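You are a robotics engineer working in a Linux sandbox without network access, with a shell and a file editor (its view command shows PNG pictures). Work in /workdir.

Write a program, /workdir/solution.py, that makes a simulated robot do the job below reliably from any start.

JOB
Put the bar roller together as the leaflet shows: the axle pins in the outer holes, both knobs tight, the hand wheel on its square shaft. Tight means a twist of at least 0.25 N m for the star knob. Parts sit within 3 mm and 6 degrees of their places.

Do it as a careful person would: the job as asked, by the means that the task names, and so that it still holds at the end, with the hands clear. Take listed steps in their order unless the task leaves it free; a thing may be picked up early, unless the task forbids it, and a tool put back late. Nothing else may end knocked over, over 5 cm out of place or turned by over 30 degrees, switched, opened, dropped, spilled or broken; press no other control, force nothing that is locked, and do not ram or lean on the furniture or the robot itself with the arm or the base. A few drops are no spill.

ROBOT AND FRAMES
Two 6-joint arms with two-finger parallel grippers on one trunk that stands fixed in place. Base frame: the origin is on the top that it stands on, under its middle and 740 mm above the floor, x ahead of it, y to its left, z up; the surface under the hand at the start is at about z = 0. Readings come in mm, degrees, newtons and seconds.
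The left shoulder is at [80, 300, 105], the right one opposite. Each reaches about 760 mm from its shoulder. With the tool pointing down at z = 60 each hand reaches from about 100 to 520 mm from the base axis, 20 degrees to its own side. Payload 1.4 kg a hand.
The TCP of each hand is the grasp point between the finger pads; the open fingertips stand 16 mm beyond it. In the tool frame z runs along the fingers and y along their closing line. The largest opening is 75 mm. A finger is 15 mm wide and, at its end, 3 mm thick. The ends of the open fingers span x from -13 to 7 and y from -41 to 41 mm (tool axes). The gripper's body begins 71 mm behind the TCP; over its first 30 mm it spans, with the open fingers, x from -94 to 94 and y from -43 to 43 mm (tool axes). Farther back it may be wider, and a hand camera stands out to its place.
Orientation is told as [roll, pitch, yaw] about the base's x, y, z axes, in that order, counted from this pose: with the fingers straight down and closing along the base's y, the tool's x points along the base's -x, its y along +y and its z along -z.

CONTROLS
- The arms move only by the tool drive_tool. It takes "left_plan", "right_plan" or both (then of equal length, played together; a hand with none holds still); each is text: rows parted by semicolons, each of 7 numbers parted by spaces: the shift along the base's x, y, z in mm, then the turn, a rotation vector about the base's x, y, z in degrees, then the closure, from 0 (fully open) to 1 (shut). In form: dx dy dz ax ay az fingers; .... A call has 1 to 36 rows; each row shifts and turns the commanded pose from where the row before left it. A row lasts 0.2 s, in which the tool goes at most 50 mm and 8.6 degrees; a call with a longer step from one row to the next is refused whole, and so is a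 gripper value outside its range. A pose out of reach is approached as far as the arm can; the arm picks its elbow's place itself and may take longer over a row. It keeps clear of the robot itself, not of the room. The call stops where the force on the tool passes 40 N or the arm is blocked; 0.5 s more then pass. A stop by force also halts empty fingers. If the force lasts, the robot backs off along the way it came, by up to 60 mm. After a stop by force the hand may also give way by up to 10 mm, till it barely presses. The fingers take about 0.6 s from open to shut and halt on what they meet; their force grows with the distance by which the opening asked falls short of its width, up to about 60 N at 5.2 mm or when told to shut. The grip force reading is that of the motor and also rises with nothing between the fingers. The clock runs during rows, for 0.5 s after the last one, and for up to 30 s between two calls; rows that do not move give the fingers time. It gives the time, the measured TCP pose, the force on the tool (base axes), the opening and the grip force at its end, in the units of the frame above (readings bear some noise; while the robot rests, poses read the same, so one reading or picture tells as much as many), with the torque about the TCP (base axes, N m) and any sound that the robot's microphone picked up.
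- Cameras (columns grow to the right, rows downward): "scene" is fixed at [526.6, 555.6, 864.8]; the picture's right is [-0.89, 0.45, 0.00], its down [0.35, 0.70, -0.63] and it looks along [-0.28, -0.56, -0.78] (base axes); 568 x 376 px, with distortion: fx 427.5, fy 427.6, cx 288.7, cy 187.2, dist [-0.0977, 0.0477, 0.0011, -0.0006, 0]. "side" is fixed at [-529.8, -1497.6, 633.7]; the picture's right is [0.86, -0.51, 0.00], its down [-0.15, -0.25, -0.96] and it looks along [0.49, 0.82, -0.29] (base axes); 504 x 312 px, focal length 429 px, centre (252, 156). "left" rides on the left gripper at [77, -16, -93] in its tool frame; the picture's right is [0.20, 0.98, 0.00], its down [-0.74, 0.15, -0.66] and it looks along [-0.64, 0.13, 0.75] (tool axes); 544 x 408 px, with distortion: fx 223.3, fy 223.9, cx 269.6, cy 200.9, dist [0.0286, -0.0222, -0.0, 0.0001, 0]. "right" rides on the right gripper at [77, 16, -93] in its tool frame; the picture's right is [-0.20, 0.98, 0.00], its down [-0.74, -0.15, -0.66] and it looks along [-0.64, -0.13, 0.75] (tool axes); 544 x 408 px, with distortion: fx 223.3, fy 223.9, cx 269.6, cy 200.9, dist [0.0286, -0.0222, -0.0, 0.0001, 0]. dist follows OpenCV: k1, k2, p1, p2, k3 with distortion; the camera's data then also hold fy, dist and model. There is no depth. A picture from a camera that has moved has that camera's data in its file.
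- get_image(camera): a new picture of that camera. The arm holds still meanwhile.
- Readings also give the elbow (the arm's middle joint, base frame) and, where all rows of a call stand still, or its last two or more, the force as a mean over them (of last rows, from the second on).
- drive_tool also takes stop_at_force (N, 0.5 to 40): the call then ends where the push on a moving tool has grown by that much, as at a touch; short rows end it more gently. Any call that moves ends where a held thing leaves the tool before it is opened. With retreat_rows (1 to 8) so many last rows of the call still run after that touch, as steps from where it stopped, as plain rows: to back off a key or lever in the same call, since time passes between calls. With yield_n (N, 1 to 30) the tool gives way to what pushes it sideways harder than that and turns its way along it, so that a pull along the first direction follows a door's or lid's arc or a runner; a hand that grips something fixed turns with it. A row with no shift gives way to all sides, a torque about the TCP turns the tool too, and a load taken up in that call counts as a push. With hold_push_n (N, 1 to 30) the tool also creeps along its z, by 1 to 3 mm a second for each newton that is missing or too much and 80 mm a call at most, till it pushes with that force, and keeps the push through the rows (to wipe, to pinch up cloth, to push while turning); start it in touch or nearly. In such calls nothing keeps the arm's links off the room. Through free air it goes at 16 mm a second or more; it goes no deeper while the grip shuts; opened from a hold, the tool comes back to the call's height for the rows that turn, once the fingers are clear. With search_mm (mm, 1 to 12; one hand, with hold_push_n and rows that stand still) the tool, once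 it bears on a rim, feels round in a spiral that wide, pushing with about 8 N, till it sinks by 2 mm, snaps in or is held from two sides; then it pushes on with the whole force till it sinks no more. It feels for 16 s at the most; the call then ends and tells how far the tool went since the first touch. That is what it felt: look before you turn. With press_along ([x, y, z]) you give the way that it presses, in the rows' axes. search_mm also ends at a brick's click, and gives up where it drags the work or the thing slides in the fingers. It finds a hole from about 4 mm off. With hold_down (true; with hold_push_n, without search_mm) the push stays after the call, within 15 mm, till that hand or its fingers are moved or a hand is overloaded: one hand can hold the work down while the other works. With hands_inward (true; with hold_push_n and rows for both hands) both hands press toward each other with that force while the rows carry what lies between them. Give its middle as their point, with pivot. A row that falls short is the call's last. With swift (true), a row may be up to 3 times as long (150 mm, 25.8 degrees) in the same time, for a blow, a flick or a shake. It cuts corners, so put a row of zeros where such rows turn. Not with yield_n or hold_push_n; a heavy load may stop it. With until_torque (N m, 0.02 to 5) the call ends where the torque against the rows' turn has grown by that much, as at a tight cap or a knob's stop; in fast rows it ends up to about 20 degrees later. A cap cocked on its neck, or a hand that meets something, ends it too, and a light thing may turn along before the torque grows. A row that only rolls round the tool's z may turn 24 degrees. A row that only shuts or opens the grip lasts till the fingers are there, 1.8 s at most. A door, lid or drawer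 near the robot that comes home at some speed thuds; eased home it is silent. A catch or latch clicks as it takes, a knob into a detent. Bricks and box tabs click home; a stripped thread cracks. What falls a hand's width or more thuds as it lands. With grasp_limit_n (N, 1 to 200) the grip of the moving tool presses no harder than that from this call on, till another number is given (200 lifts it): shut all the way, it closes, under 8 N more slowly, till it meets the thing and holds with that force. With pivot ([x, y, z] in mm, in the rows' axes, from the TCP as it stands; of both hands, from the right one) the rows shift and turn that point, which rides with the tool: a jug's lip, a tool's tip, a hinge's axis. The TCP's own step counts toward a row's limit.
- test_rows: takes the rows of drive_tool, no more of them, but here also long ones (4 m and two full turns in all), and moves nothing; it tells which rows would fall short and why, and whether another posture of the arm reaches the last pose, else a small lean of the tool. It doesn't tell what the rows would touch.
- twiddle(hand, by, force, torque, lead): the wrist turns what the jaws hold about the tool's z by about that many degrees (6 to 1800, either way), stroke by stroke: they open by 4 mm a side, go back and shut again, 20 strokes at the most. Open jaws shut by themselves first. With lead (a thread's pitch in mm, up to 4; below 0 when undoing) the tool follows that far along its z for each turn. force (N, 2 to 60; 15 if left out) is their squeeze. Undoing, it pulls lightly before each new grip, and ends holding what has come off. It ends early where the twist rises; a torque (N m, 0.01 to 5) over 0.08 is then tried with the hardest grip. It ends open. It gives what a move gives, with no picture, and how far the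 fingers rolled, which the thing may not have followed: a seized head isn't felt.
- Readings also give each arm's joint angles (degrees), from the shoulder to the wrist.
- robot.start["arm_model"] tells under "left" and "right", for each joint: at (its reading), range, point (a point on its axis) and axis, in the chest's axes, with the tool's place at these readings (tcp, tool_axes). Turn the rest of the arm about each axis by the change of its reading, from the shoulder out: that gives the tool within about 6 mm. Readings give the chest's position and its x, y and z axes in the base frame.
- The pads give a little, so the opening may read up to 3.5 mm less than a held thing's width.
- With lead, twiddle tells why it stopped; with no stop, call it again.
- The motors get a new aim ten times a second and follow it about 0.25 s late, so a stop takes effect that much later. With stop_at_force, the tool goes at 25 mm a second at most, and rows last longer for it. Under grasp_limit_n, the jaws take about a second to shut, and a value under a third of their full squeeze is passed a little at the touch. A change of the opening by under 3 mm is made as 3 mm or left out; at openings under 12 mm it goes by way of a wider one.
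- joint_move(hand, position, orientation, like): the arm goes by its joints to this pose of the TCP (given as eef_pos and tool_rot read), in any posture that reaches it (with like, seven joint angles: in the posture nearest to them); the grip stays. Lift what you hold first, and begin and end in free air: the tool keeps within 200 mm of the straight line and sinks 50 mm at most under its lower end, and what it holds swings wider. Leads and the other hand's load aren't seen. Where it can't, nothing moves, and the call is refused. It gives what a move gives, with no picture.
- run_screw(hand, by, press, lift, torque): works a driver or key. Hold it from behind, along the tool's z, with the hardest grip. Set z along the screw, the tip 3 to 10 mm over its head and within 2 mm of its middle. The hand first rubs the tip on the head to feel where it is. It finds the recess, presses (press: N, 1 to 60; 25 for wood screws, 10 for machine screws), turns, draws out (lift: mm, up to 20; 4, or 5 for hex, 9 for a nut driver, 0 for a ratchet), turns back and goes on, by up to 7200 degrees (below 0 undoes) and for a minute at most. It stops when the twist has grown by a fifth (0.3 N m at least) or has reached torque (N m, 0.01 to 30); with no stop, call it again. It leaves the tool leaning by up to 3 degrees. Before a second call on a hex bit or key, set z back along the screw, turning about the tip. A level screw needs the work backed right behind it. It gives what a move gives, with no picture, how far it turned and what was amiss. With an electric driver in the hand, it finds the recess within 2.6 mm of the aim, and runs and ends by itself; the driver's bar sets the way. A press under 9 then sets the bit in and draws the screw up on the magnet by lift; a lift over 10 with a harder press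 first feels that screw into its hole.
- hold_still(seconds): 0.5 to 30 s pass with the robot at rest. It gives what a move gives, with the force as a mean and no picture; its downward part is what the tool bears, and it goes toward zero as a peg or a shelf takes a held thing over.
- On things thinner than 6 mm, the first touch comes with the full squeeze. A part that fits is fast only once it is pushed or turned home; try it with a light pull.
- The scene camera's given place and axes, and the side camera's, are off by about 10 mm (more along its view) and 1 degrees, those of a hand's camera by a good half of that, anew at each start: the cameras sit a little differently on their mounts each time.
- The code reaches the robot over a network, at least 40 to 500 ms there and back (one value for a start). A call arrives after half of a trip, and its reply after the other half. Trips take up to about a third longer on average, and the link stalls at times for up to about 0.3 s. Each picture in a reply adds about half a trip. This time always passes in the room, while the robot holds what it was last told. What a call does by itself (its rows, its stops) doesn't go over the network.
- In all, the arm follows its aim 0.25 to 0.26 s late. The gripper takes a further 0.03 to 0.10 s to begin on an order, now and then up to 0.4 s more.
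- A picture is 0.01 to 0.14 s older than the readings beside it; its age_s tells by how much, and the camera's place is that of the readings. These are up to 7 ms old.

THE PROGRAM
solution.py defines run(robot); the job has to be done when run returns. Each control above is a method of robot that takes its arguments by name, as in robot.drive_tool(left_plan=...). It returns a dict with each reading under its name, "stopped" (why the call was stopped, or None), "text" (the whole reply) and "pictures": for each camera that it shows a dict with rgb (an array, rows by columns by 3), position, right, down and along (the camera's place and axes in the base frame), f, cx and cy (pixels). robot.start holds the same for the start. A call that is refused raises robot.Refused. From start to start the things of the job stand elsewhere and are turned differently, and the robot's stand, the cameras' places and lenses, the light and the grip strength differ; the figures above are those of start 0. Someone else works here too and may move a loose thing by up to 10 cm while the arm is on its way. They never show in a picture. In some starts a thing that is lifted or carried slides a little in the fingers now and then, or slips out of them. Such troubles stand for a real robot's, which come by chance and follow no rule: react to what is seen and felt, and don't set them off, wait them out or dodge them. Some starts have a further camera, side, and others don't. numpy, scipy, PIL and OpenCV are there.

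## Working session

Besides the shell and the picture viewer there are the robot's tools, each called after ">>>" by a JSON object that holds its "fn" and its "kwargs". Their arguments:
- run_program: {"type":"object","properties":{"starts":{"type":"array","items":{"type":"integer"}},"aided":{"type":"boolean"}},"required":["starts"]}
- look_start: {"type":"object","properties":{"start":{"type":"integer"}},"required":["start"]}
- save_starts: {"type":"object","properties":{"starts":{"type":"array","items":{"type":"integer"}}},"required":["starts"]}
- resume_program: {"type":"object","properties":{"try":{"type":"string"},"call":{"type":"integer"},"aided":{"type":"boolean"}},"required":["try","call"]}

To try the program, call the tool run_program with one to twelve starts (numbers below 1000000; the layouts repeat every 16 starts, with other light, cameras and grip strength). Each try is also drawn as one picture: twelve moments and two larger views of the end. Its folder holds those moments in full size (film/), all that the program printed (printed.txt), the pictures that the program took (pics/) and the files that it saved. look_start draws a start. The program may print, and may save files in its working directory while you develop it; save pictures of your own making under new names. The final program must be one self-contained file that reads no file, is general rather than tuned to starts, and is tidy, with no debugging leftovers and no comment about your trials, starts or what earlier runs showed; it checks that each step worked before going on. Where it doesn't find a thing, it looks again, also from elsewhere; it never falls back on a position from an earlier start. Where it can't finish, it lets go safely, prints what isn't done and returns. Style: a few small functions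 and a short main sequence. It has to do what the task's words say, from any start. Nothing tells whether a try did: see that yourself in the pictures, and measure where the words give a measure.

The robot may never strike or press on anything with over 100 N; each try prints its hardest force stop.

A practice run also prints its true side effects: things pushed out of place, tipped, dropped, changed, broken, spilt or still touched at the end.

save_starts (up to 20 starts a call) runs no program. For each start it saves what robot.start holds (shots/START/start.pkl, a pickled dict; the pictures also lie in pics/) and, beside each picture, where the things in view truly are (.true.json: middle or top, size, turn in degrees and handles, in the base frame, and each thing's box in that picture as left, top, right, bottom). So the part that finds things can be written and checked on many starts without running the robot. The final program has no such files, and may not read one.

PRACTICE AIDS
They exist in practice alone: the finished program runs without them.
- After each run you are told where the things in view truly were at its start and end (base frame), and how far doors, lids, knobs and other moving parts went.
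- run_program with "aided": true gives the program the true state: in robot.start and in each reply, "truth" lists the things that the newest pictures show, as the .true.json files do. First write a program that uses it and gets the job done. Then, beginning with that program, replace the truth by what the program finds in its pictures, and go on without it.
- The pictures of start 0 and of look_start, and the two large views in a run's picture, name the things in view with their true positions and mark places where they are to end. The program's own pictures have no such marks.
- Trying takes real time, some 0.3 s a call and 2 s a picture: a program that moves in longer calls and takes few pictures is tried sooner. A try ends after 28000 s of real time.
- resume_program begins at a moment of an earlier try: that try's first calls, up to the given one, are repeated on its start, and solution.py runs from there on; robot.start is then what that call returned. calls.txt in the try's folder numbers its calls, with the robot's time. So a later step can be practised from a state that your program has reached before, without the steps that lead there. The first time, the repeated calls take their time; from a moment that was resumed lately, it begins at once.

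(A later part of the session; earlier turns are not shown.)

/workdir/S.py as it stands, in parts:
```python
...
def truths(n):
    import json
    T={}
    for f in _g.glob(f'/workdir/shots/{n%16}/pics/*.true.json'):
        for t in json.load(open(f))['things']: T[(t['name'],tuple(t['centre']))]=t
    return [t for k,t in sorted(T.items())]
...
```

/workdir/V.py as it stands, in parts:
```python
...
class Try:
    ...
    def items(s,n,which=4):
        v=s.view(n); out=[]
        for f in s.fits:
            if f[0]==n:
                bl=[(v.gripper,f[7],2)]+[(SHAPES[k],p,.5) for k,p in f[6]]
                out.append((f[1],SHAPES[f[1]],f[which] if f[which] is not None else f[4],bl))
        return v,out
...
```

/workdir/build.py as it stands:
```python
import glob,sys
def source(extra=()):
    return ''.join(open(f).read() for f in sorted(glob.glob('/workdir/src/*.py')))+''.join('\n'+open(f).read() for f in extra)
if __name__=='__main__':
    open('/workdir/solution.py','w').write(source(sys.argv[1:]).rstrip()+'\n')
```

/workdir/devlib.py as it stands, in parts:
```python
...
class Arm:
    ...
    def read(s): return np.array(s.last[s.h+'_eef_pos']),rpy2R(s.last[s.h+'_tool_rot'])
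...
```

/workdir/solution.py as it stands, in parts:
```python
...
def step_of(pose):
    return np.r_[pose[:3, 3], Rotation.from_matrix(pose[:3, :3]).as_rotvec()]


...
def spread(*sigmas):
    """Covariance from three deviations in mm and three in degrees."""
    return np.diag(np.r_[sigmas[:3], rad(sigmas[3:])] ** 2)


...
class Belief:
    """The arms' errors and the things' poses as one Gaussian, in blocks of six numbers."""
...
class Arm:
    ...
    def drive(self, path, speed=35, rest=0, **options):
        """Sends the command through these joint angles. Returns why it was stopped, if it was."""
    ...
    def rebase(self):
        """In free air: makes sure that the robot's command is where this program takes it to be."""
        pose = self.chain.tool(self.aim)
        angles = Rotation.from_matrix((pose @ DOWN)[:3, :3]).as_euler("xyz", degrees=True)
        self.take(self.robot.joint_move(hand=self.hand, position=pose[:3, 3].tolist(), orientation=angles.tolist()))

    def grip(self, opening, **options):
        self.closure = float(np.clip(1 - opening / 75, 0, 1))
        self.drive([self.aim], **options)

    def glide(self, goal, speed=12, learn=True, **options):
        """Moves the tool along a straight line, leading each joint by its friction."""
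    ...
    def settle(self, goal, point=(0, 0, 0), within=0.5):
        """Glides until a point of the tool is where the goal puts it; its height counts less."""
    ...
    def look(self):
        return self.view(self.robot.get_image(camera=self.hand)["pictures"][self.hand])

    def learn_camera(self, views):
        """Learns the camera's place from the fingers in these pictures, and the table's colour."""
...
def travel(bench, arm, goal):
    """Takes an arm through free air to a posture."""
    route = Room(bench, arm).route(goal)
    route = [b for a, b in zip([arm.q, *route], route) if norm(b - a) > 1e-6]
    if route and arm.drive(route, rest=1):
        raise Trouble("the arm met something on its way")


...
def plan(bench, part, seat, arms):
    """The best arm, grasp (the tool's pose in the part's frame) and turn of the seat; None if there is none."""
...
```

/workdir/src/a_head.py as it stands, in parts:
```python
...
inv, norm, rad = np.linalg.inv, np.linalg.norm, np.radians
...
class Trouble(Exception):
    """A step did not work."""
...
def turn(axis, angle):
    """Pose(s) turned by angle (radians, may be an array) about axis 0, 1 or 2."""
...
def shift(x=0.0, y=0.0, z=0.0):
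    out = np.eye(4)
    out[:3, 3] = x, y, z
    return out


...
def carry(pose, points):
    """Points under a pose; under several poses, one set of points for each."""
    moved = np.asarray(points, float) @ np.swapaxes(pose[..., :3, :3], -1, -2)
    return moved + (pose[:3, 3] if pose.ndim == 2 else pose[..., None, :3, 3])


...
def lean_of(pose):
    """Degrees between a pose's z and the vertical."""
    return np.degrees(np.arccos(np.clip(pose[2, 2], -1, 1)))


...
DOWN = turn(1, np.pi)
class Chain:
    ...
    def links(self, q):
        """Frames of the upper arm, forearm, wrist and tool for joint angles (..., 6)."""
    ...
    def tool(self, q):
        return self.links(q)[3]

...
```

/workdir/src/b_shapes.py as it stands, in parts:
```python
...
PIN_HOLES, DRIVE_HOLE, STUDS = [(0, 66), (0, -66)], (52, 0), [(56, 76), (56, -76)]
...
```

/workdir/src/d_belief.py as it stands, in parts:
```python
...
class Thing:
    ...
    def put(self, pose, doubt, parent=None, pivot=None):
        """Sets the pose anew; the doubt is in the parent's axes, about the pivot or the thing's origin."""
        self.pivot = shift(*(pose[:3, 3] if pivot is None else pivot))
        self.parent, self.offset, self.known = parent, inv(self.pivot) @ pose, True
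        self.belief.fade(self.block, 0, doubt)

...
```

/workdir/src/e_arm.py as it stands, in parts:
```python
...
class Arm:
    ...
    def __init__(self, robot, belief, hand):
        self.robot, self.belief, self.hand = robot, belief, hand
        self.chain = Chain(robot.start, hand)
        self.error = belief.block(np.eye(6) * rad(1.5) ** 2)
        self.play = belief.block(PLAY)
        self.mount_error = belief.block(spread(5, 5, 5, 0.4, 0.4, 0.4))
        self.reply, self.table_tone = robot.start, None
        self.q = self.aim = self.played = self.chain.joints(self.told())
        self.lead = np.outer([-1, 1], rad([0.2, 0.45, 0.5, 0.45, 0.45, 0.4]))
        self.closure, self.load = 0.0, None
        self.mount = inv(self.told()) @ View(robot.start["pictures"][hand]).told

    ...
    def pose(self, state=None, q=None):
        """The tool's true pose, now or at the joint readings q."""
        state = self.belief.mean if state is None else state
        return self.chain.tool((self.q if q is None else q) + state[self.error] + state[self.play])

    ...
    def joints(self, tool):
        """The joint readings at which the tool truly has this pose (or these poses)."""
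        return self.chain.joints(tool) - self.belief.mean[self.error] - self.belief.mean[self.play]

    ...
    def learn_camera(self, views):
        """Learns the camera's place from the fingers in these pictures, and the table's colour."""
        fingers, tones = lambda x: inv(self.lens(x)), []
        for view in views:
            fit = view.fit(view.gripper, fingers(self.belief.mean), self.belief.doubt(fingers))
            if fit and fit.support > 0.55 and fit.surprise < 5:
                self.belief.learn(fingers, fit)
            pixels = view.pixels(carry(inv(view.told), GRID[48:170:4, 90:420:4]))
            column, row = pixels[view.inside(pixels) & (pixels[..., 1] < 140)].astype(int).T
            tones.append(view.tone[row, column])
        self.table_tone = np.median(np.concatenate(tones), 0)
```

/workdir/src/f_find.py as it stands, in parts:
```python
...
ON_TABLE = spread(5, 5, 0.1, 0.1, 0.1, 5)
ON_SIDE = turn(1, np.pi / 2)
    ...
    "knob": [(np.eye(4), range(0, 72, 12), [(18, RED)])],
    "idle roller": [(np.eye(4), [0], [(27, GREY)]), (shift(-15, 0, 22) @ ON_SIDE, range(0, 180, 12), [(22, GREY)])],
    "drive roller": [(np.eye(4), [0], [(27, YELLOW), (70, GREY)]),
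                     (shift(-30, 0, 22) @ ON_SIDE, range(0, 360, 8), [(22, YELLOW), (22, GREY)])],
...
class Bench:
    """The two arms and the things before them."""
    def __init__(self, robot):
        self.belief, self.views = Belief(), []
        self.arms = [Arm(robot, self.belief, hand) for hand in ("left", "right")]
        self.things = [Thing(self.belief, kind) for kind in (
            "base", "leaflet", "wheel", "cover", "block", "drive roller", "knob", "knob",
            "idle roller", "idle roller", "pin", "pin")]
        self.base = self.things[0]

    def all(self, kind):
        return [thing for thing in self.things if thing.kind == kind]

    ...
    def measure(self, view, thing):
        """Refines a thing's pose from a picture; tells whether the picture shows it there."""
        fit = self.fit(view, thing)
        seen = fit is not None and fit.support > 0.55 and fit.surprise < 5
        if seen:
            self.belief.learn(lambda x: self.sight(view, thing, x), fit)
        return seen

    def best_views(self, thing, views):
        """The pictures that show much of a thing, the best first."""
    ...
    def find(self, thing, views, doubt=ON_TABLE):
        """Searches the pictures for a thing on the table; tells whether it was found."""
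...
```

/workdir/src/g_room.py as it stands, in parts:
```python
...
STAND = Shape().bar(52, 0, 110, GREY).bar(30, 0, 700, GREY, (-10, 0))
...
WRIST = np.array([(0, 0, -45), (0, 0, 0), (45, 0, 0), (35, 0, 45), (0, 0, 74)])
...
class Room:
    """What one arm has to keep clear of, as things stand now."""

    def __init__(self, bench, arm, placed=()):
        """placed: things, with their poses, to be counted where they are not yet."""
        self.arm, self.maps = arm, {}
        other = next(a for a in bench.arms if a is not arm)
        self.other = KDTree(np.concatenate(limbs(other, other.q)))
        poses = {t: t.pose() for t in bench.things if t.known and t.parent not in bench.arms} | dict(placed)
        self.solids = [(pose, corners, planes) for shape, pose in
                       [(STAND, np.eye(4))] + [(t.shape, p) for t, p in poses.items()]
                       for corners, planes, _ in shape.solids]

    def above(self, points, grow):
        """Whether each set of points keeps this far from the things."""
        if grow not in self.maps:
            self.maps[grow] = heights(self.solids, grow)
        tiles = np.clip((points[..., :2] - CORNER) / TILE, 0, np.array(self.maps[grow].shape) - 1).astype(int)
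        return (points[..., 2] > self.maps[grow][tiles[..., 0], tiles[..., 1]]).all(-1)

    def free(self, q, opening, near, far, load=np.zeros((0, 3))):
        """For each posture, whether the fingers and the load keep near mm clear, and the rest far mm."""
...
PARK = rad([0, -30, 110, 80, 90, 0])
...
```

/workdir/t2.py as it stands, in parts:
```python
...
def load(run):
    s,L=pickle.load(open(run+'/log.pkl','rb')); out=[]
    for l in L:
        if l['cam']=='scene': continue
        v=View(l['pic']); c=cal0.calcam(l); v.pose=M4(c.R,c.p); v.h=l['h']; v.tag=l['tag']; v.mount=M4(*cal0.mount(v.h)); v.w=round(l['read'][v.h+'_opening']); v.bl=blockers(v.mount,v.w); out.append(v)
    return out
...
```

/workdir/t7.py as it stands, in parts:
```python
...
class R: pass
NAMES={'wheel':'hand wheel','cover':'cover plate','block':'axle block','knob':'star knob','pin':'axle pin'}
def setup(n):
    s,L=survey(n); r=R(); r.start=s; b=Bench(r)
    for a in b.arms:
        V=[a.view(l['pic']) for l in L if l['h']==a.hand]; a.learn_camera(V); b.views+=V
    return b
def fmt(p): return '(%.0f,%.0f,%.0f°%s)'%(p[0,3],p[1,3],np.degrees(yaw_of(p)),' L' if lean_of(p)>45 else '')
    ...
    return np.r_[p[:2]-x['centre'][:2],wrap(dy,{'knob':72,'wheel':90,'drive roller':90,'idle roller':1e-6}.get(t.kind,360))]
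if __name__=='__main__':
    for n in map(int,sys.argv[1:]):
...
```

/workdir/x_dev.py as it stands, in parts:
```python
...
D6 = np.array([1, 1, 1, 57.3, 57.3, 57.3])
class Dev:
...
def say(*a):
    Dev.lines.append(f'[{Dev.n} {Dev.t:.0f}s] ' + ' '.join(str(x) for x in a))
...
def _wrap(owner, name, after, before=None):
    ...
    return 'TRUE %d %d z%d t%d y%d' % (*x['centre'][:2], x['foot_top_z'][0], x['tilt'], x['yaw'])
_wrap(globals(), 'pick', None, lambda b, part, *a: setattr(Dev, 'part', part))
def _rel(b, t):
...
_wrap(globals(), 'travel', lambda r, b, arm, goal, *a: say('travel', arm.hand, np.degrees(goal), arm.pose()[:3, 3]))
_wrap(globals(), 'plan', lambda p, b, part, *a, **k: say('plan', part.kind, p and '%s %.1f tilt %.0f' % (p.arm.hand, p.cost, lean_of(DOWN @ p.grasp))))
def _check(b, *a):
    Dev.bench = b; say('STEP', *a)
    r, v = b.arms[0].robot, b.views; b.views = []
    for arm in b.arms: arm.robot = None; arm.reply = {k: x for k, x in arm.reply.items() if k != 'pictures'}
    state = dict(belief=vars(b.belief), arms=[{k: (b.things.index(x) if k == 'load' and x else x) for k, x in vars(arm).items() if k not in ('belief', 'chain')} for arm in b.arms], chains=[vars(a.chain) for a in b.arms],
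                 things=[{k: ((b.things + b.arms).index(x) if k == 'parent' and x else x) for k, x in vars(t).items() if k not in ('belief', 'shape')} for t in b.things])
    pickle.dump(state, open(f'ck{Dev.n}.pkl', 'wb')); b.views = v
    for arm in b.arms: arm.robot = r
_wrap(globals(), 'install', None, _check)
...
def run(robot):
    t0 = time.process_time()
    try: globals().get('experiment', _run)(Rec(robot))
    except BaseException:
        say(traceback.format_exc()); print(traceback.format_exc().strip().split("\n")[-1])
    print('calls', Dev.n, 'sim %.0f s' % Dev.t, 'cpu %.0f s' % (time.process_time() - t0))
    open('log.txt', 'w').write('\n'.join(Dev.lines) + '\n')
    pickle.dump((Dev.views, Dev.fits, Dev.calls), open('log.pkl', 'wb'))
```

```bash
cd /workdir && python3 - <<'E'
import re
def sub(f,a,b):
    s=open(f).read(); assert s.count(a)==1,(f,a,s.count(a)); open(f,'w').write(s.replace(a,b))
sub('src/g_room.py','''    def __init__(self, bench, arm, placed=()):
        """placed: things, with their poses, to be counted where they are not yet."""
''','''    def __init__(self, bench, arm, without=None):
''')
sub('src/g_room.py','''        poses = {t: t.pose() for t in bench.things if t.known and t.parent not in bench.arms} | dict(placed)
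        self.solids = [(pose, corners, planes) for shape, pose in
                       [(STAND, np.eye(4))] + [(t.shape, p) for t, p in poses.items()]
                       for corners, planes, _ in shape.solids]
''','''        things = [(t.shape, t.pose()) for t in bench.things if t.known and t not in (without, arm.load)]
        self.solids = [(pose, corners, planes) for shape, pose in [(STAND, np.eye(4)), *things]
                       for corners, planes, _ in shape.solids]
''')
sub('src/e_arm.py','self.closure, self.load = 0.0, None','self.closure, self.load, self.hold = 0.0, None, None')
sub('src/f_find.py','fit.support > 0.55 and','fit.support > 0.42 and')
E
cat > src/h_plan.py <<'E'


# ---------------------------------------------------------------- choosing a grasp

# How high on the base a part belongs, how far above that it first meets anything, the turns it may have
# there, and how it is held: the grasp point, the width, and the turns of the fingers about the part's z.
Job = namedtuple("Job", "height stroke turns point width holds")
ROUND = range(0, 360, 15)
JOBS = {
    "pin": Job(12, 16, ROUND, (0, 0, 56), 12, ROUND),
    "idle roller": Job(28, 52, ROUND, (0, 0, 19.5), 44, ROUND),
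    "drive roller": Job(13, 15, ROUND, (0, 0, 68), 15, ROUND),
    "cover": Job(60, 54, [0], (15, 0, 27), 41, (0, 180)),
    "knob": Job(68, 7.6, ROUND, (0, 0, 20), 35, range(18, 360, 36)),
    "wheel": Job(94, 20, range(0, 360, 90), (0, 0, 29), 29, range(45, 360, 90)),
}
Plan = namedtuple("Plan", "cost part arm grasp seat stroke")
SPARE, RELEASE = 16, 9


def strain(room, tools, rise, opening):
    """How awkward each tool pose is, to come down to from so much higher; inf where it cannot be."""
    arm = room.arm
    q, high = arm.joints(tools), arm.joints(shift(z=rise) @ tools)
    good = room.free(q, opening, 2.5, 7)
    good[good] = room.free(high[good], opening, 7, 12)
    q, high, cost = q[good], high[good], np.full(len(tools), np.inf)
    lever = norm((carry(arm.chain.links(q)[2], WRIST[-1:])[:, 0] - tools[good, :3, 3])[:, :2], axis=1)
    margin = np.minimum(arm.chain.margin(q), arm.chain.margin(high))
    cost[good] = (lever / 80 + np.clip(1 - margin / 10, 0, 1) + np.abs(q[:, 5]) / 5 + np.abs(q[:, 1]) / 3
                  + ~room.free(q, opening, 2.5, 12) + 0.5 * ~room.free(q, opening, 2.5, 26))
    return cost


def rise_over(part, pose, tool):
    """How far the tool has to rise for the fingers to be well above a part."""
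    return max(carry(pose, part.shape.skin)[:, 2].max() + 28 - tool[2, 3], 35)


def leg(rooms, part, pose, seats, stroke):
    """The best way to take a part from a pose to one of the seats; its cost is inf if there is none.

    rooms holds, for each arm, its room with the part and without it.
    """
    job, best = JOBS[part.kind], Plan(np.inf, *[None] * 5)
    for (full, empty), tilt in product(rooms, range(-40, 46, 5) if lean_of(pose) < 20 else range(-105, 106, 5)):
        grasps = shift(*job.point) @ turn(2, rad(job.holds)) @ turn(1, -rad(tilt)) @ DOWN
        picks = strain(full, pose @ grasps, rise_over(part, pose, pose @ grasps[0]), job.width + SPARE)
        rise = max(stroke + 15, rise_over(part, seats[0], seats[0] @ grasps[0]))
        for k in np.argsort(picks)[:1 if len(seats) > 4 else 4]:
            if picks[k] < best.cost:
                costs = picks[k] + 1.5 * strain(empty, seats @ grasps[k], rise, job.width + RELEASE)
                if costs.min() < best.cost:
                    best = Plan(costs.min(), part, full.arm, grasps[k], seats[costs.argmin()], stroke)
    return best


def free_spots(bench, room, part):
    """Poses in which a part could stand on the table, the nearest first."""
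    job, base = JOBS[part.kind], bench.base.pose()
    places = [shift(x, base[1, 3] + y) for x in range(160, 460, 40) for y in range(-300, 301, 40)]
    places.sort(key=lambda place: norm((place - part.pose())[:2, 3]))
    yaws = range(0, 360, 30) if len(job.turns) == 1 else [0]
    spots = (np.array(places)[:, None] @ turn(2, rad(yaws)) @ shift(-job.point[0])).reshape(-1, 4, 4)
    return spots[room.above(carry(spots, part.shape.skin) + 27 * Z, 26)]


def choose(bench, parts, seats):
    """Plans to take one of the parts to one of the seats or, failing that, to a spot from which it can be."""
    rooms = {part: [(Room(bench, arm), Room(bench, arm, part)) for arm in bench.arms] for part in parts}
    stroke = JOBS[parts[0].kind].stroke
    best = min((leg(rooms[part], part, part.pose(), seats, stroke) for part in parts), key=lambda plan: plan.cost)
    if best.part:
        return best
    for part in parts:
        empties = [(empty, empty) for _, empty in rooms[part]]
        for spot in free_spots(bench, empties[0][0], part)[:60]:
            first = leg(rooms[part], part, part.pose(), spot @ turn(2, rad(JOBS[part.kind].turns)), 0)
            if first.part and leg(empties, part, first.seat, seats, stroke).part:
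                return first
    raise Trouble(f"the {parts[0].kind} cannot be reached")
E
cat > t9.py <<'E'
from t7 import *
SEATS={'pin':PIN_HOLES,'idle roller':PIN_HOLES,'drive roller':[DRIVE_HOLE],'cover':[(0,0)],'knob':STUDS,'wheel':[DRIVE_HOLE]}
BASES={0:(315,-79),1:(214,-178),2:(315,-78),3:(316,-131),4:(265,-180),5:(316,21),6:(322,-25),7:(315,25),8:(325,-182),9:(315,-180),10:(316,-70),11:(316,-83),12:(318,-62),13:(318,-181),14:(317,-81),15:(316,-179)}
def truth_bench(n):
    s=pickle.load(open(f'shots/{n}/start.pkl','rb')); r=R(); r.start=s; b=Bench(r); T=truths(n)
    b.base.put(shift(*BASES[n]),ON_TABLE)
    for t in b.things[1:]:
        x=[x for x in T if x['name']==NAMES.get(t.kind,t.kind)][0]; T.remove(x); yaw=rad(x['yaw']+(90 if t.kind in('cover','leaflet') else 0))
        p=shift(*x['centre'][:2],5 if t.kind=='pin' else 0)@turn(2,yaw)@shift({'cover':-27,'leaflet':-96}.get(t.kind,0))
        if x['tilt']>45: p=shift(*x['centre'][:2])@turn(2,rad(-16))@shift(-50.5,0,22)@ON_SIDE
        t.put(p,ON_TABLE)
    for a in b.arms: a.q=a.aim=PARK
    return b
if __name__=='__main__':
  for n in map(int,sys.argv[1:]):
    b=truth_bench(n); out=[]; t0=time.time()
    for kind,ats in SEATS.items():
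        for at in ats:
          for rep in range(3):
            seat=b.base.pose()@shift(*at,JOBS[kind].height); t1=time.time()
            try: p=choose(b,[t for t in b.all(kind) if t.parent is not b.base],seat@turn(2,rad(JOBS[kind].turns)))
            except Trouble: out.append(kind[:2]+' NONE'); break
            out.append(kind[:2]+(' %s%.1f t%.0f r%.0f/%.0f'%(p.arm.hand[0],p.cost,lean_of(DOWN@p.grasp),*[np.degrees(p.arm.joints(x@p.grasp)[5]) for x in(p.part.pose(),p.seat)]))+('' if p.stroke else ' RELAY'+fmt(p.seat)+'%.0fs'%(time.time()-t1)))
            if p.stroke: p.part.put(inv(b.base.pose())@p.seat,ON_TABLE,b.base); break
            p.part.put(p.seat,ON_TABLE)
    print(n,' | '.join(out),'%.0fs'%(time.time()-t0),flush=True)
E
(python3 t9.py 0 1 2 3 4 5 6 7 > v/a.txt &  python3 t9.py 8 9 10 11 12 13 14 15 > v/b.txt; wait; cat v/a.txt v/b.txt)
```

```text
0 pi l1.3 t10 r46/6 | pi l2.6 t20 r85/-14 | id l1.8 t10 r4/20 | id r1.9 t10 r32/1 | dr r1.9 t10 r-2/5 | co r1.4 t10 r-12/37 | kn r1.1 t10 r68/-7 | kn r2.4 t10 r-11/56 | wh r1.8 t20 r30/-9 3s
1 pi r0.8 t10 r-4/5 | pi r3.2 t30 r-33/-85 | id l2.3 t15 r0/24 | id r3.2 t10 r24/46 | dr r1.7 t5 r-31/1 | co r2.8 t5 r10/-48 RELAY(145,-478,0°)1s | co r1.6 t10 r-57/33 | kn r1.1 t10 r-60/4 | kn NONE | wh r0.4 t10 r-16/-13 6s
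2 pi l0.9 t10 r-3/5 | pi l2.2 t20 r-86/0 | id r2.1 t10 r-37/3 | id l3.6 t25 r73/0 | dr l3.5 t20 r67/6 | co r2.5 t10 r-100/38 | kn r0.8 t10 r-1/-4 | kn r1.8 t10 r101/56 | wh r1.7 t15 r32/-9 3s
3 pi l1.1 t10 r-0/-5 | pi r3.1 t30 r2/-75 | id r1.6 t10 r23/-2 | id r3.4 t25 r11/71 | dr r1.8 t10 r-5/-1 | co r1.3 t10 r-8/30 | kn r0.8 t10 r-59/-1 | kn r2.7 t5 r46/40 | wh r2.3 t25 r-22/-16 4s
4 pi r1.2 t10 r62/-3 | pi r3.1 t30 r-24/87 | id r1.4 t10 r5/-3 | id r5.1 t40 r-3/96 | dr r2.0 t10 r1/-5 | co r1.2 t10 r-39/108 RELAY(267,-488,30°)1s | co r1.5 t10 r-66/27 | kn r0.9 t15 r82/-2 | kn r2.6 t5 r15/36 | wh r0.9 t10 r-12/-19 5s
5 pi l0.7 t10 r2/-5 | pi l1.3 t10 r-4/37 | id l1.5 t10 r6/9 | id l2.1 t10 r31/22 | dr r2.5 t15 r2/1 | co r5.7 t20 r-20/113 RELAY(272,-252,60°)1s | co r2.4 t20 r-46/50 | kn l1.5 t15 r26/26 | kn r1.7 t15 r78/-21 | wh r1.8 t20 r-64/1 5s
6 pi l1.0 t10 r-27/-0 | pi l1.7 t15 r-88/-4 | id l1.7 t10 r-0/14 | id r2.1 t10 r-84/8 | dr r2.4 t15 r3/-4 | co r1.9 t15 r-41/44 | kn r1.7 t15 r-90/6 | kn r2.4 t25 r68/-66 | wh r2.4 t25 r-48/-4 4s
7 pi l0.8 t10 r1/-5 | pi l1.0 t10 r-5/-6 | id l1.6 t10 r-5/9 | id l1.7 t10 r-13/-6 | dr l2.4 t10 r-3/-3 | co r2.5 t20 r80/50 | kn l0.9 t10 r-43/28 | kn r1.1 t15 r74/26 | wh r1.8 t20 r-2/2 4s
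8 pi r1.6 t15 r3/5 | pi r2.6 t25 r4/-85 | id r1.8 t10 r40/4 | id l1.7 t15 r84/-46 RELAY(400,118,-15°)1s | id r3.4 t25 r6/76 | dr NONE | co r3.3 t5 r-114/-42 RELAY(185,-482,0°)1s | co r0.6 t10 r-49/22 | kn r1.1 t10 r-49/1 | kn NONE | wh r0.7 t10 r-16/-23 11s
9 pi r0.8 t10 r0/6 | pi r0.8 t10 r5/-3 | id r1.7 t10 r7/6 | id r1.6 t10 r3/-3 | dr r1.9 t10 r7/6 | co r1.1 t15 r-21/-82 RELAY(408,-427,-120°)1s | co r1.7 t10 r95/23 | kn r0.6 t10 r-43/2 | kn NONE | wh r2.2 t25 r-43/70 7s
10 pi l0.9 t10 r-5/5 | pi l2.3 t20 r-81/-0 | id r1.6 t10 r-1/4 | id r2.9 t20 r-27/3 | dr l3.2 t20 r3/5 | co r1.8 t15 r-93/39 | kn r1.6 t15 r-14/-3 | kn r1.7 t5 r22/27 | wh r1.1 t15 r-34/-8 4s
11 pi l1.0 t10 r5/6 | pi l2.8 t25 r-91/0 | id l1.9 t10 r-2/20 | id r2.2 t10 r-44/1 | dr r1.9 t10 r-2/5 | co r1.4 t10 r7/37 | kn r1.6 t10 r-55/1 | kn r1.8 t5 r4/39 | wh r1.1 t10 r-43/-9 4s
12 pi l0.9 t10 r3/4 | pi l2.3 t20 r86/-16 | id r1.7 t10 r4/4 | id l3.0 t20 r80/-1 | dr r1.9 t10 r-6/7 | co r0.8 t10 r-3/-69 RELAY(368,-349,-120°)1s | co r2.0 t15 r109/40 | kn r1.1 t15 r-13/6 | kn r1.5 t15 r83/6 | wh r1.2 t15 r-27/-7 4s
13 pi r1.1 t10 r33/5 | pi r2.5 t25 r-58/-84 | id r1.9 t10 r-50/5 | id r2.2 t15 r-4/-3 | dr r2.4 t15 r0/6 | co r2.7 t5 r-14/115 RELAY(347,-488,30°)1s | co r1.5 t10 r-59/22 | kn r0.7 t10 r-46/2 | kn r2.0 t20 r-90/-1 | wh r0.7 t10 r16/-23 4s
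14 pi l0.9 t10 r-1/6 | pi l2.5 t20 r82/0 | id r1.8 t10 r-12/3 | id r2.9 t20 r35/1 | dr r1.9 t10 r-6/5 | co r1.1 t10 r-32/108 RELAY(312,-354,60°)1s | co r1.7 t15 r-68/38 | kn r1.6 t10 r53/1 | kn r1.7 t10 r95/38 | wh r1.2 t15 r24/-9 4s
15 pi r0.9 t10 r1/6 | pi r2.0 t20 r-15/75 | id r1.7 t10 r-3/6 | id l1.3 t10 r4/24 RELAY(440,121,135°)0s | id r3.9 t30 r3/81 | dr r2.1 t10 r41/6 | co r1.3 t10 r43/23 | kn r0.7 t10 r52/2 | kn r1.1 t15 r87/46 | wh r3.2 t35 r30/74 4s
```

```bash
cd /workdir && cat > src/i_work.py <<'E'


# ---------------------------------------------------------------- looking

SURVEY = rad([(-7, -1, 82, 79, 88, 39), (-11, -11, 82, 79, 84, 80), (1, -19, 99, 81, 85, 77),
              (19, -11, 82, 79, 84, 80), (25, -11, 86, 80, 90, 0), (53, -13, 92, 81, 93, -37),
              (59, -19, 99, 81, 95, -77), (38, 0, 80, 77, 93, -82), (-5, -12, 88, 80, 90, -75)])
SEATED = spread(0.3, 0.3, 1, 0.5, 0.5, 3)
HELD, SLID = spread(0.7, 0.3, 1, 0.7, 1, 1.5), spread(1.5, 0.3, 1.5, 0.7, 2.5, 1.5)


def survey(bench):
    """Looks over the whole table with both hands, and finds whatever is not where it was known to be."""
    views = []
    for arm in bench.arms:
        if bench.base.known:
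            travel(bench, arm, SURVEY[0])
        for q in SURVEY:
            arm.drive([q], rest=1)
            views.append(arm.look())
        arm.drive([PARK], rest=1)
        arm.learn_camera(views[-len(SURVEY):])
    for thing in bench.things:
        if thing.known and not thing.parent:
            thing.known = np.mean([bench.measure(view, thing) for view in bench.best_views(thing, views)[:4]]) > 0.4
    if not bench.base.known:
        bench.find(bench.base, views, spread(20, 20, 0.3, 0.1, 0.1, 5))
    for thing in bench.things[1:10]:
        if not thing.known:
            bench.find(thing, views)
    for pin, x in zip(bench.all("pin"), (-20, -65)):
        if not pin.known:
            pin.put(shift(x, 0, 5), spread(0.7, 0.7, 0.3, 1, 1, 1), bench.all("block")[0])


def measure_load(bench, view, arm):
    """Measures the held part, allowing for its having slid or swung in the fingers; tells whether it is seen."""
    part, down = arm.load, -arm.pose()[2, :3] * [1, 0, 1]

    def evidence(hold, doubt):
        part.put(hold, doubt, arm, (0, 0, 0))
        fit = bench.fit(view, part)
        return (fit.support - 0.4) * fit.count - fit.surprise ** 2 / 4 if fit else -99

    for swings in ([0], range(-30, 31, 6)):
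        holds = [shift(*(drop * down)) @ turn(1, rad(swing)) @ arm.hold for drop in range(-4, 21, 4) for swing in swings]
        scores = [evidence(hold, SLID) for hold in holds]
        if max(scores) > max(evidence(arm.hold, HELD), 5) + 5:
            part.put(holds[np.argmax(scores)], SLID, arm, (0, 0, 0))
            if bench.measure(view, part):
                arm.hold = inv(arm.pose()) @ part.pose()
                return True
        part.put(arm.hold, HELD, arm, (0, 0, 0))
        if bench.measure(view, part):
            return True
    return False


def review(bench, arm, part):
    """Takes a picture, and measures the machine and the part in it; tells whether the part was seen."""
    view = arm.look()
    for thing in bench.things:
        if thing is not part and thing.known and (bench.base in (thing, thing.parent) or thing is part.parent):
            bench.measure(view, thing)
    return measure_load(bench, view, arm) if part is arm.load else bench.measure(view, part)


# ---------------------------------------------------------------- handling parts

def pick(bench, plan):
    part, arm, job = plan.part, plan.arm, JOBS[plan.part.kind]
    grasp = lambda rise: shift(z=rise) @ part.pose() @ plan.grasp
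    rise = rise_over(part, part.pose(), grasp(0))
    arm.grip(job.width + SPARE)
    travel(bench, arm, arm.joints(grasp(rise)))
    for height in (rise, 0, 0):
        if not review(bench, arm, part):
            raise Trouble(f"the {part.kind} is not where it was")
        arm.settle(grasp(height), within=0.6 + height / 20)
    arm.grip(0)
    if abs(arm.opening - job.width + 1) > 5:
        raise Trouble(f"the fingers missed the {part.kind}")
    held = inv(arm.pose()) @ part.pose()
    arm.load, arm.hold = part, shift(y=-carry(held, job.point)[1]) @ held
    review(bench, arm, part)
    arm.glide(shift(z=rise) @ arm.pose())
    review(bench, arm, part)


def set_in(bench, arm, seat, stroke, end=1):
    """Lowers the held part into its seat step by step; where it meets a rim, lifts it and aims anew."""
    part = arm.load
    height = lambda: (inv(bench.base.pose() @ seat) @ part.pose())[2, 3]
    tool = lambda rise: aside @ bench.base.pose() @ shift(z=rise) @ seat @ inv(part.pose()) @ arm.pose()
    foot = lambda: carry(inv(arm.pose()), part.pose()[:3, 3])
    aside, misses = np.eye(4), 0
    travel(bench, arm, arm.joints(tool(stroke + 15)))
    for rise in (10, 3, 3):
        review(bench, arm, part)
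        arm.settle(tool(stroke + rise), foot())
    while height() > end:
        before = height()
        arm.glide(tool(max(before - 7, end - 5)), speed=3, learn=False)
        review(bench, arm, part)
        if before - height() < 1.5 and height() > end:
            if height() < end + 1.5:
                break
            misses += 1
            if misses > 12:
                raise Trouble(f"the {part.kind} does not go in")
            aside = shift(*(0.8 * (misses - 1) ** 0.5 * carry(turn(2, 2.4 * misses), X)))
            rise = height() + 4
            arm.glide(tool(rise), learn=False)
            review(bench, arm, part)
            arm.settle(tool(rise), foot())


def let_go(bench, arm, pose, parent):
    part = arm.load
    part.put(pose, SEATED, parent)
    arm.load = None
    arm.drive([arm.q])
    arm.grip(JOBS[part.kind].width + RELEASE)
    review(bench, arm, part)
    arm.glide(shift(z=rise_over(part, part.pose(), arm.pose())) @ arm.pose(), learn=False)
    arm.rebase()
    review(bench, arm, part)


def move(bench, plan):
    arm, seat = plan.arm, inv(bench.base.pose()) @ plan.seat
    for other in bench.arms:
        if other is not arm and norm(other.aim - PARK) > 0.01:
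            travel(bench, other, PARK)
    pick(bench, plan)
    set_in(bench, arm, seat, plan.stroke)
    if plan.stroke:
        let_go(bench, arm, seat, bench.base)
    else:
        let_go(bench, arm, plan.seat, None)


def install(bench, kind, at):
    seats = shift(*at, JOBS[kind].height) @ turn(2, rad(JOBS[kind].turns))
    for _ in range(8):
        try:
            plan = choose(bench, [t for t in bench.all(kind) if t.parent is not bench.base], bench.base.pose() @ seats)
            move(bench, plan)
            if plan.stroke:
                return
        except Trouble as trouble:
            print(trouble)
            if any(arm.load for arm in bench.arms):
                raise
            survey(bench)
    raise Trouble(f"the {kind} is not in place")


STEPS = [*(("pin", at) for at in PIN_HOLES), *(("idle roller", at) for at in PIN_HOLES), ("drive roller", DRIVE_HOLE),
         ("cover", (0, 0))]
E
cat > src/z_main.py <<'E'


def run(robot):
    bench = Bench(robot)
    for arm in bench.arms:
        arm.rebase()
    survey(bench)
    for kind, at in STEPS:
        install(bench, kind, at)
E
python3 - <<'E'
def sub(f,a,b):
    s=open(f).read(); assert s.count(a)==1,(f,a,s.count(a)); open(f,'w').write(s.replace(a,b))
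sub('src/f_find.py','self.belief, self.views = Belief(), []','self.belief = Belief()')
sub('x_dev.py',"lambda b, part, *a: setattr(Dev, 'part', part))","lambda b, p, *a: setattr(Dev, 'part', p.part))")
sub('x_dev.py',"_wrap(globals(), 'plan', lambda p, b, part, *a, **k: say('plan', part.kind, p and '%s %.1f tilt %.0f' % (p.arm.hand, p.cost, lean_of(DOWN @ p.grasp))))","_wrap(globals(), 'choose', lambda p, *a, **k: say('plan', p.part.kind, '%s %.1f tilt %.0f' % (p.arm.hand, p.cost, lean_of(DOWN @ p.grasp)), '' if p.stroke else 'RELAY %s' % (step_of(p.seat) * D6)))\n_print = print\ndef print(*a): say('PRINT', *a); _print(*a)")
sub('x_dev.py',"r, v = b.arms[0].robot, b.views; b.views = []","r = b.arms[0].robot")
sub('x_dev.py',"; b.views = v\n","\n")
sub('x_dev.py',"; b.views = []\n","\n")
sub('x_dev.py',"    print('calls'","    if Dev.bench: _check(Dev.bench, 'END')\n    print('calls'")
sub('t7.py',"b.views+=V","b.views=getattr(b,'views',[])+V")
E
python3 build.py x_dev.py && python3 -c "import ast;ast.parse(open('solution.py').read())"
```

```text
(no output)
```

>>> {"fn": "run_program", "kwargs": {"starts": [0,10,11,12,14,6], "aided": true}}

```text
start 0: the program ran to its end; ended at 542 s after 449 calls; force stops 0; side effects: none; picture: runs/014_start0/film.png
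truly, at the start (base frame, mm): axle pin middle [202.0, 240.0, 39.0], turned -108.0 degrees; idle roller middle [332.0, 253.0, 15.0], turned -156.0 degrees; axle pin middle [188.0, 198.0, 39.0], turned -108.0 degrees; idle roller middle [451.0, -20.0, 15.0], turned -103.0 degrees; drive roller middle [203.0, -19.0, 51.0], turned 80.0 degrees; cover plate middle [304.0, -359.0, 15.0], turned -91.0 degrees; hand wheel middle [577.0, -326.0, 14.0], turned -169.0 degrees; star knob middle [435.0, -130.0, 11.0], turned 54.0 degrees; star knob middle [217.0, -253.0, 11.0], turned -2.0 degrees; axle block middle [182.0, 179.0, 11.0], turned -108.0 degrees; leaflet middle [601.0, 49.0, 133.0], turned -91.0 degrees
truly, at the end (base frame, mm): axle pin middle [316.0, -146.0, 46.0], turned 121.0 degrees; idle roller middle [316.0, -15.0, 43.0], turned -171.0 degrees; axle pin middle [316.0, -14.0, 46.0], turned -74.0 degrees; idle roller middle [317.0, -147.0, 43.0], turned -118.0 degrees; drive roller middle [368.0, -80.0, 64.0], turned 13.0 degrees; cover plate middle [343.0, -80.0, 74.0], turned -90.0 degrees; hand wheel middle [577.0, -326.0, 14.0], turned -169.0 degrees; star knob middle [435.0, -130.0, 11.0], turned 54.0 degrees; star knob middle [217.0, -253.0, 11.0], turned -2.0 degrees; axle block middle [182.0, 179.0, 11.0], turned -108.0 degrees; leaflet middle [601.0, 49.0, 133.0], turned -91.0 degrees
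the idle roller is not where it was
the cover cannot be reached
calls 449 sim 541 s cpu 113 s

start 10: the program ran to its end; ended at 444 s after 363 calls; force stops 0; side effects: roll plate is still touched; picture: runs/014_start10/film.png
truly, at the start (base frame, mm): axle pin middle [219.0, 241.0, 39.0], turned -82.0 degrees; idle roller middle [230.0, -77.0, 15.0], turned 9.0 degrees; axle pin middle [225.0, 197.0, 39.0], turned -82.0 degrees; idle roller middle [464.0, 23.0, 15.0], turned 21.0 degrees; drive roller middle [368.0, 140.0, 51.0], turned 36.0 degrees; cover plate middle [230.0, -305.0, 15.0], turned -3.0 degrees; hand wheel middle [474.0, -328.0, 14.0], turned -104.0 degrees; star knob middle [116.0, -17.0, 11.0], turned 73.0 degrees; star knob middle [455.0, -190.0, 11.0], turned -168.0 degrees; axle block middle [228.0, 177.0, 11.0], turned -82.0 degrees; leaflet middle [607.0, 27.0, 133.0], turned -90.0 degrees
truly, at the end (base frame, mm): axle pin middle [316.0, -146.0, 46.0], turned 152.0 degrees; idle roller middle [315.0, -15.0, 43.0], turned -8.0 degrees; axle pin middle [316.0, -14.0, 46.0], turned -104.0 degrees; idle roller middle [316.0, -147.0, 43.0], turned 4.0 degrees; drive roller middle [368.0, -80.0, 64.0], turned -19.0 degrees; cover plate middle [224.0, -304.0, 46.0], turned -3.0 degrees; hand wheel middle [474.0, -328.0, 14.0], turned -104.0 degrees; star knob middle [116.0, -17.0, 11.0], turned 73.0 degrees; star knob middle [455.0, -190.0, 11.0], turned -168.0 degrees; axle block middle [228.0, 177.0, 11.0], turned -81.0 degrees
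the cover cannot be reached
no clear way for the arm
<run_path>.Trouble: no clear way for the arm
calls 363 sim 444 s cpu 94 s

start 11: the program ran to its end; ended at 502 s after 445 calls; force stops 0; side effects: none; picture: runs/014_start11/film.png
truly, at the start (base frame, mm): axle pin middle [246.0, 244.0, 39.0], turned -114.0 degrees; idle roller middle [457.0, -22.0, 15.0], turned -144.0 degrees; axle pin middle [228.0, 203.0, 39.0], turned -114.0 degrees; idle roller middle [343.0, 126.0, 15.0], turned 176.0 degrees; drive roller middle [182.0, -16.0, 51.0], turned -36.0 degrees; cover plate middle [261.0, -393.0, 15.0], turned -122.0 degrees; hand wheel middle [469.0, -312.0, 14.0], turned 178.0 degrees; star knob middle [467.0, -105.0, 11.0], turned -79.0 degrees; star knob middle [424.0, -198.0, 11.0], turned -151.0 degrees; axle block middle [220.0, 185.0, 11.0], turned -114.0 degrees; leaflet middle [606.0, 40.0, 133.0], turned -90.0 degrees
truly, at the end (base frame, mm): axle pin middle [316.0, -146.0, 46.0], turned -76.0 degrees; idle roller middle [316.0, -146.0, 43.0], turned -97.0 degrees; axle pin middle [316.0, -14.0, 46.0], turned -166.0 degrees; idle roller middle [315.0, -13.0, 43.0], turned 178.0 degrees; drive roller middle [368.0, -80.0, 64.0], turned 61.0 degrees; cover plate middle [343.0, -79.0, 74.0], turned -90.0 degrees; hand wheel middle [469.0, -312.0, 14.0], turned 178.0 degrees; star knob middle [467.0, -105.0, 11.0], turned -79.0 degrees; star knob middle [424.0, -198.0, 11.0], turned -151.0 degrees; axle block middle [220.0, 185.0, 11.0], turned -114.0 degrees; leaflet middle [606.0, 40.0, 133.0], turned -90.0 degrees
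the cover cannot be reached
calls 445 sim 501 s cpu 115 s

start 12: the program ran to its end; ended at 528 s after 461 calls; force stops 0; side effects: none; picture: runs/014_start12/film.png
truly, at the start (base frame, mm): axle pin middle [276.0, 272.0, 39.0], turned -90.0 degrees; idle roller middle [176.0, 175.0, 15.0], turned 118.0 degrees; axle pin middle [276.0, 227.0, 39.0], turned -90.0 degrees; idle roller middle [215.0, 21.0, 15.0], turned -75.0 degrees; drive roller middle [222.0, -72.0, 51.0], turned 151.0 degrees; cover plate middle [338.0, -325.0, 15.0], turned 88.0 degrees; hand wheel middle [564.0, -305.0, 14.0], turned 162.0 degrees; star knob middle [179.0, -247.0, 11.0], turned -5.0 degrees; star knob middle [438.0, -313.0, 11.0], turned -43.0 degrees; axle block middle [277.0, 207.0, 11.0], turned -90.0 degrees; leaflet middle [579.0, 52.0, 133.0], turned -98.0 degrees
truly, at the end (base frame, mm): axle pin middle [316.0, -146.0, 46.0], turned 135.0 degrees; idle roller middle [315.0, -14.0, 43.0], turned 101.0 degrees; axle pin middle [316.0, -14.0, 46.0], turned -120.0 degrees; idle roller middle [316.0, -146.0, 43.0], turned -106.0 degrees; drive roller middle [368.0, -80.0, 64.0], turned 126.0 degrees; cover plate middle [342.0, -80.0, 74.0], turned -90.0 degrees; hand wheel middle [564.0, -305.0, 14.0], turned 162.0 degrees; star knob middle [179.0, -247.0, 11.0], turned -5.0 degrees; star knob middle [438.0, -313.0, 11.0], turned -43.0 degrees; axle block middle [276.0, 207.0, 11.0], turned -89.0 degrees; leaflet middle [579.0, 52.0, 133.0], turned -98.0 degrees
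the idle roller cannot be reached
calls 461 sim 528 s cpu 117 s

start 14: the program ran to its end; ended at 717 s after 572 calls; force stops 0; side effects: none; picture: runs/014_start14/film.png
truly, at the start (base frame, mm): axle pin middle [285.0, 266.0, 39.0], turned -80.0 degrees; idle roller middle [402.0, 92.0, 15.0], turned -2.0 degrees; axle pin middle [292.0, 222.0, 39.0], turned -80.0 degrees; idle roller middle [109.0, 92.0, 15.0], turned -174.0 degrees; drive roller middle [157.0, -137.0, 51.0], turned 141.0 degrees; cover plate middle [311.0, -363.0, 15.0], turned 111.0 degrees; hand wheel middle [556.0, -301.0, 14.0], turned -70.0 degrees; star knob middle [148.0, -211.0, 11.0], turned -175.0 degrees; star knob middle [459.0, -153.0, 11.0], turned 13.0 degrees; axle block middle [296.0, 202.0, 11.0], turned -80.0 degrees; leaflet middle [600.0, 40.0, 133.0], turned -88.0 degrees
truly, at the end (base frame, mm): axle pin middle [316.0, -146.0, 46.0], turned 151.0 degrees; idle roller middle [316.0, -146.0, 43.0], turned -77.0 degrees; axle pin middle [316.0, -14.0, 46.0], turned -120.0 degrees; idle roller middle [316.0, -14.0, 43.0], turned -130.0 degrees; drive roller middle [367.0, -80.0, 64.0], turned -146.0 degrees; cover plate middle [343.0, -80.0, 74.0], turned -90.0 degrees; hand wheel middle [556.0, -301.0, 14.0], turned -70.0 degrees; star knob middle [148.0, -211.0, 11.0], turned -175.0 degrees; star knob middle [459.0, -153.0, 11.0], turned 13.0 degrees; axle block middle [295.0, 202.0, 11.0], turned -80.0 degrees; leaflet middle [600.0, 40.0, 133.0], turned -88.0 degrees
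the cover cannot be reached
the cover is not where it was
the cover is not where it was
calls 572 sim 716 s cpu 133 s

start 6: the program ran to its end; ended at 771 s after 508 calls; force stops 0; side effects: none; picture: runs/014_start6/film.png
truly, at the start (base frame, mm): axle pin middle [219.0, 244.0, 39.0], turned -92.0 degrees; idle roller middle [334.0, 254.0, 15.0], turned 140.0 degrees; axle pin middle [217.0, 199.0, 39.0], turned -92.0 degrees; idle roller middle [243.0, 26.0, 15.0], turned 177.0 degrees; drive roller middle [104.0, 23.0, 51.0], turned 124.0 degrees; cover plate middle [267.0, -340.0, 15.0], turned -61.0 degrees; hand wheel middle [582.0, -230.0, 14.0], turned 11.0 degrees; star knob middle [124.0, -133.0, 11.0], turned 177.0 degrees; star knob middle [252.0, -64.0, 11.0], turned -140.0 degrees; axle block middle [217.0, 179.0, 11.0], turned -92.0 degrees; leaflet middle [607.0, 113.0, 133.0], turned -89.0 degrees
truly, at the end (base frame, mm): axle pin middle [316.0, -146.0, 46.0], turned 179.0 degrees; idle roller middle [315.0, -14.0, 43.0], turned 48.0 degrees; axle pin middle [316.0, -14.0, 46.0], turned -91.0 degrees; idle roller middle [316.0, -145.0, 43.0], turned 176.0 degrees; drive roller middle [368.0, -80.0, 64.0], turned -92.0 degrees; cover plate middle [343.0, -79.0, 74.0], turned -90.0 degrees; hand wheel middle [582.0, -230.0, 14.0], turned 11.0 degrees; star knob middle [124.0, -133.0, 11.0], turned 177.0 degrees; star knob middle [252.0, -64.0, 11.0], turned -140.0 degrees; axle block middle [217.0, 179.0, 11.0], turned -92.0 degrees; leaflet middle [607.0, 113.0, 133.0], turned -89.0 degrees
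the cover cannot be reached
calls 508 sim 771 s cpu 114 s
```

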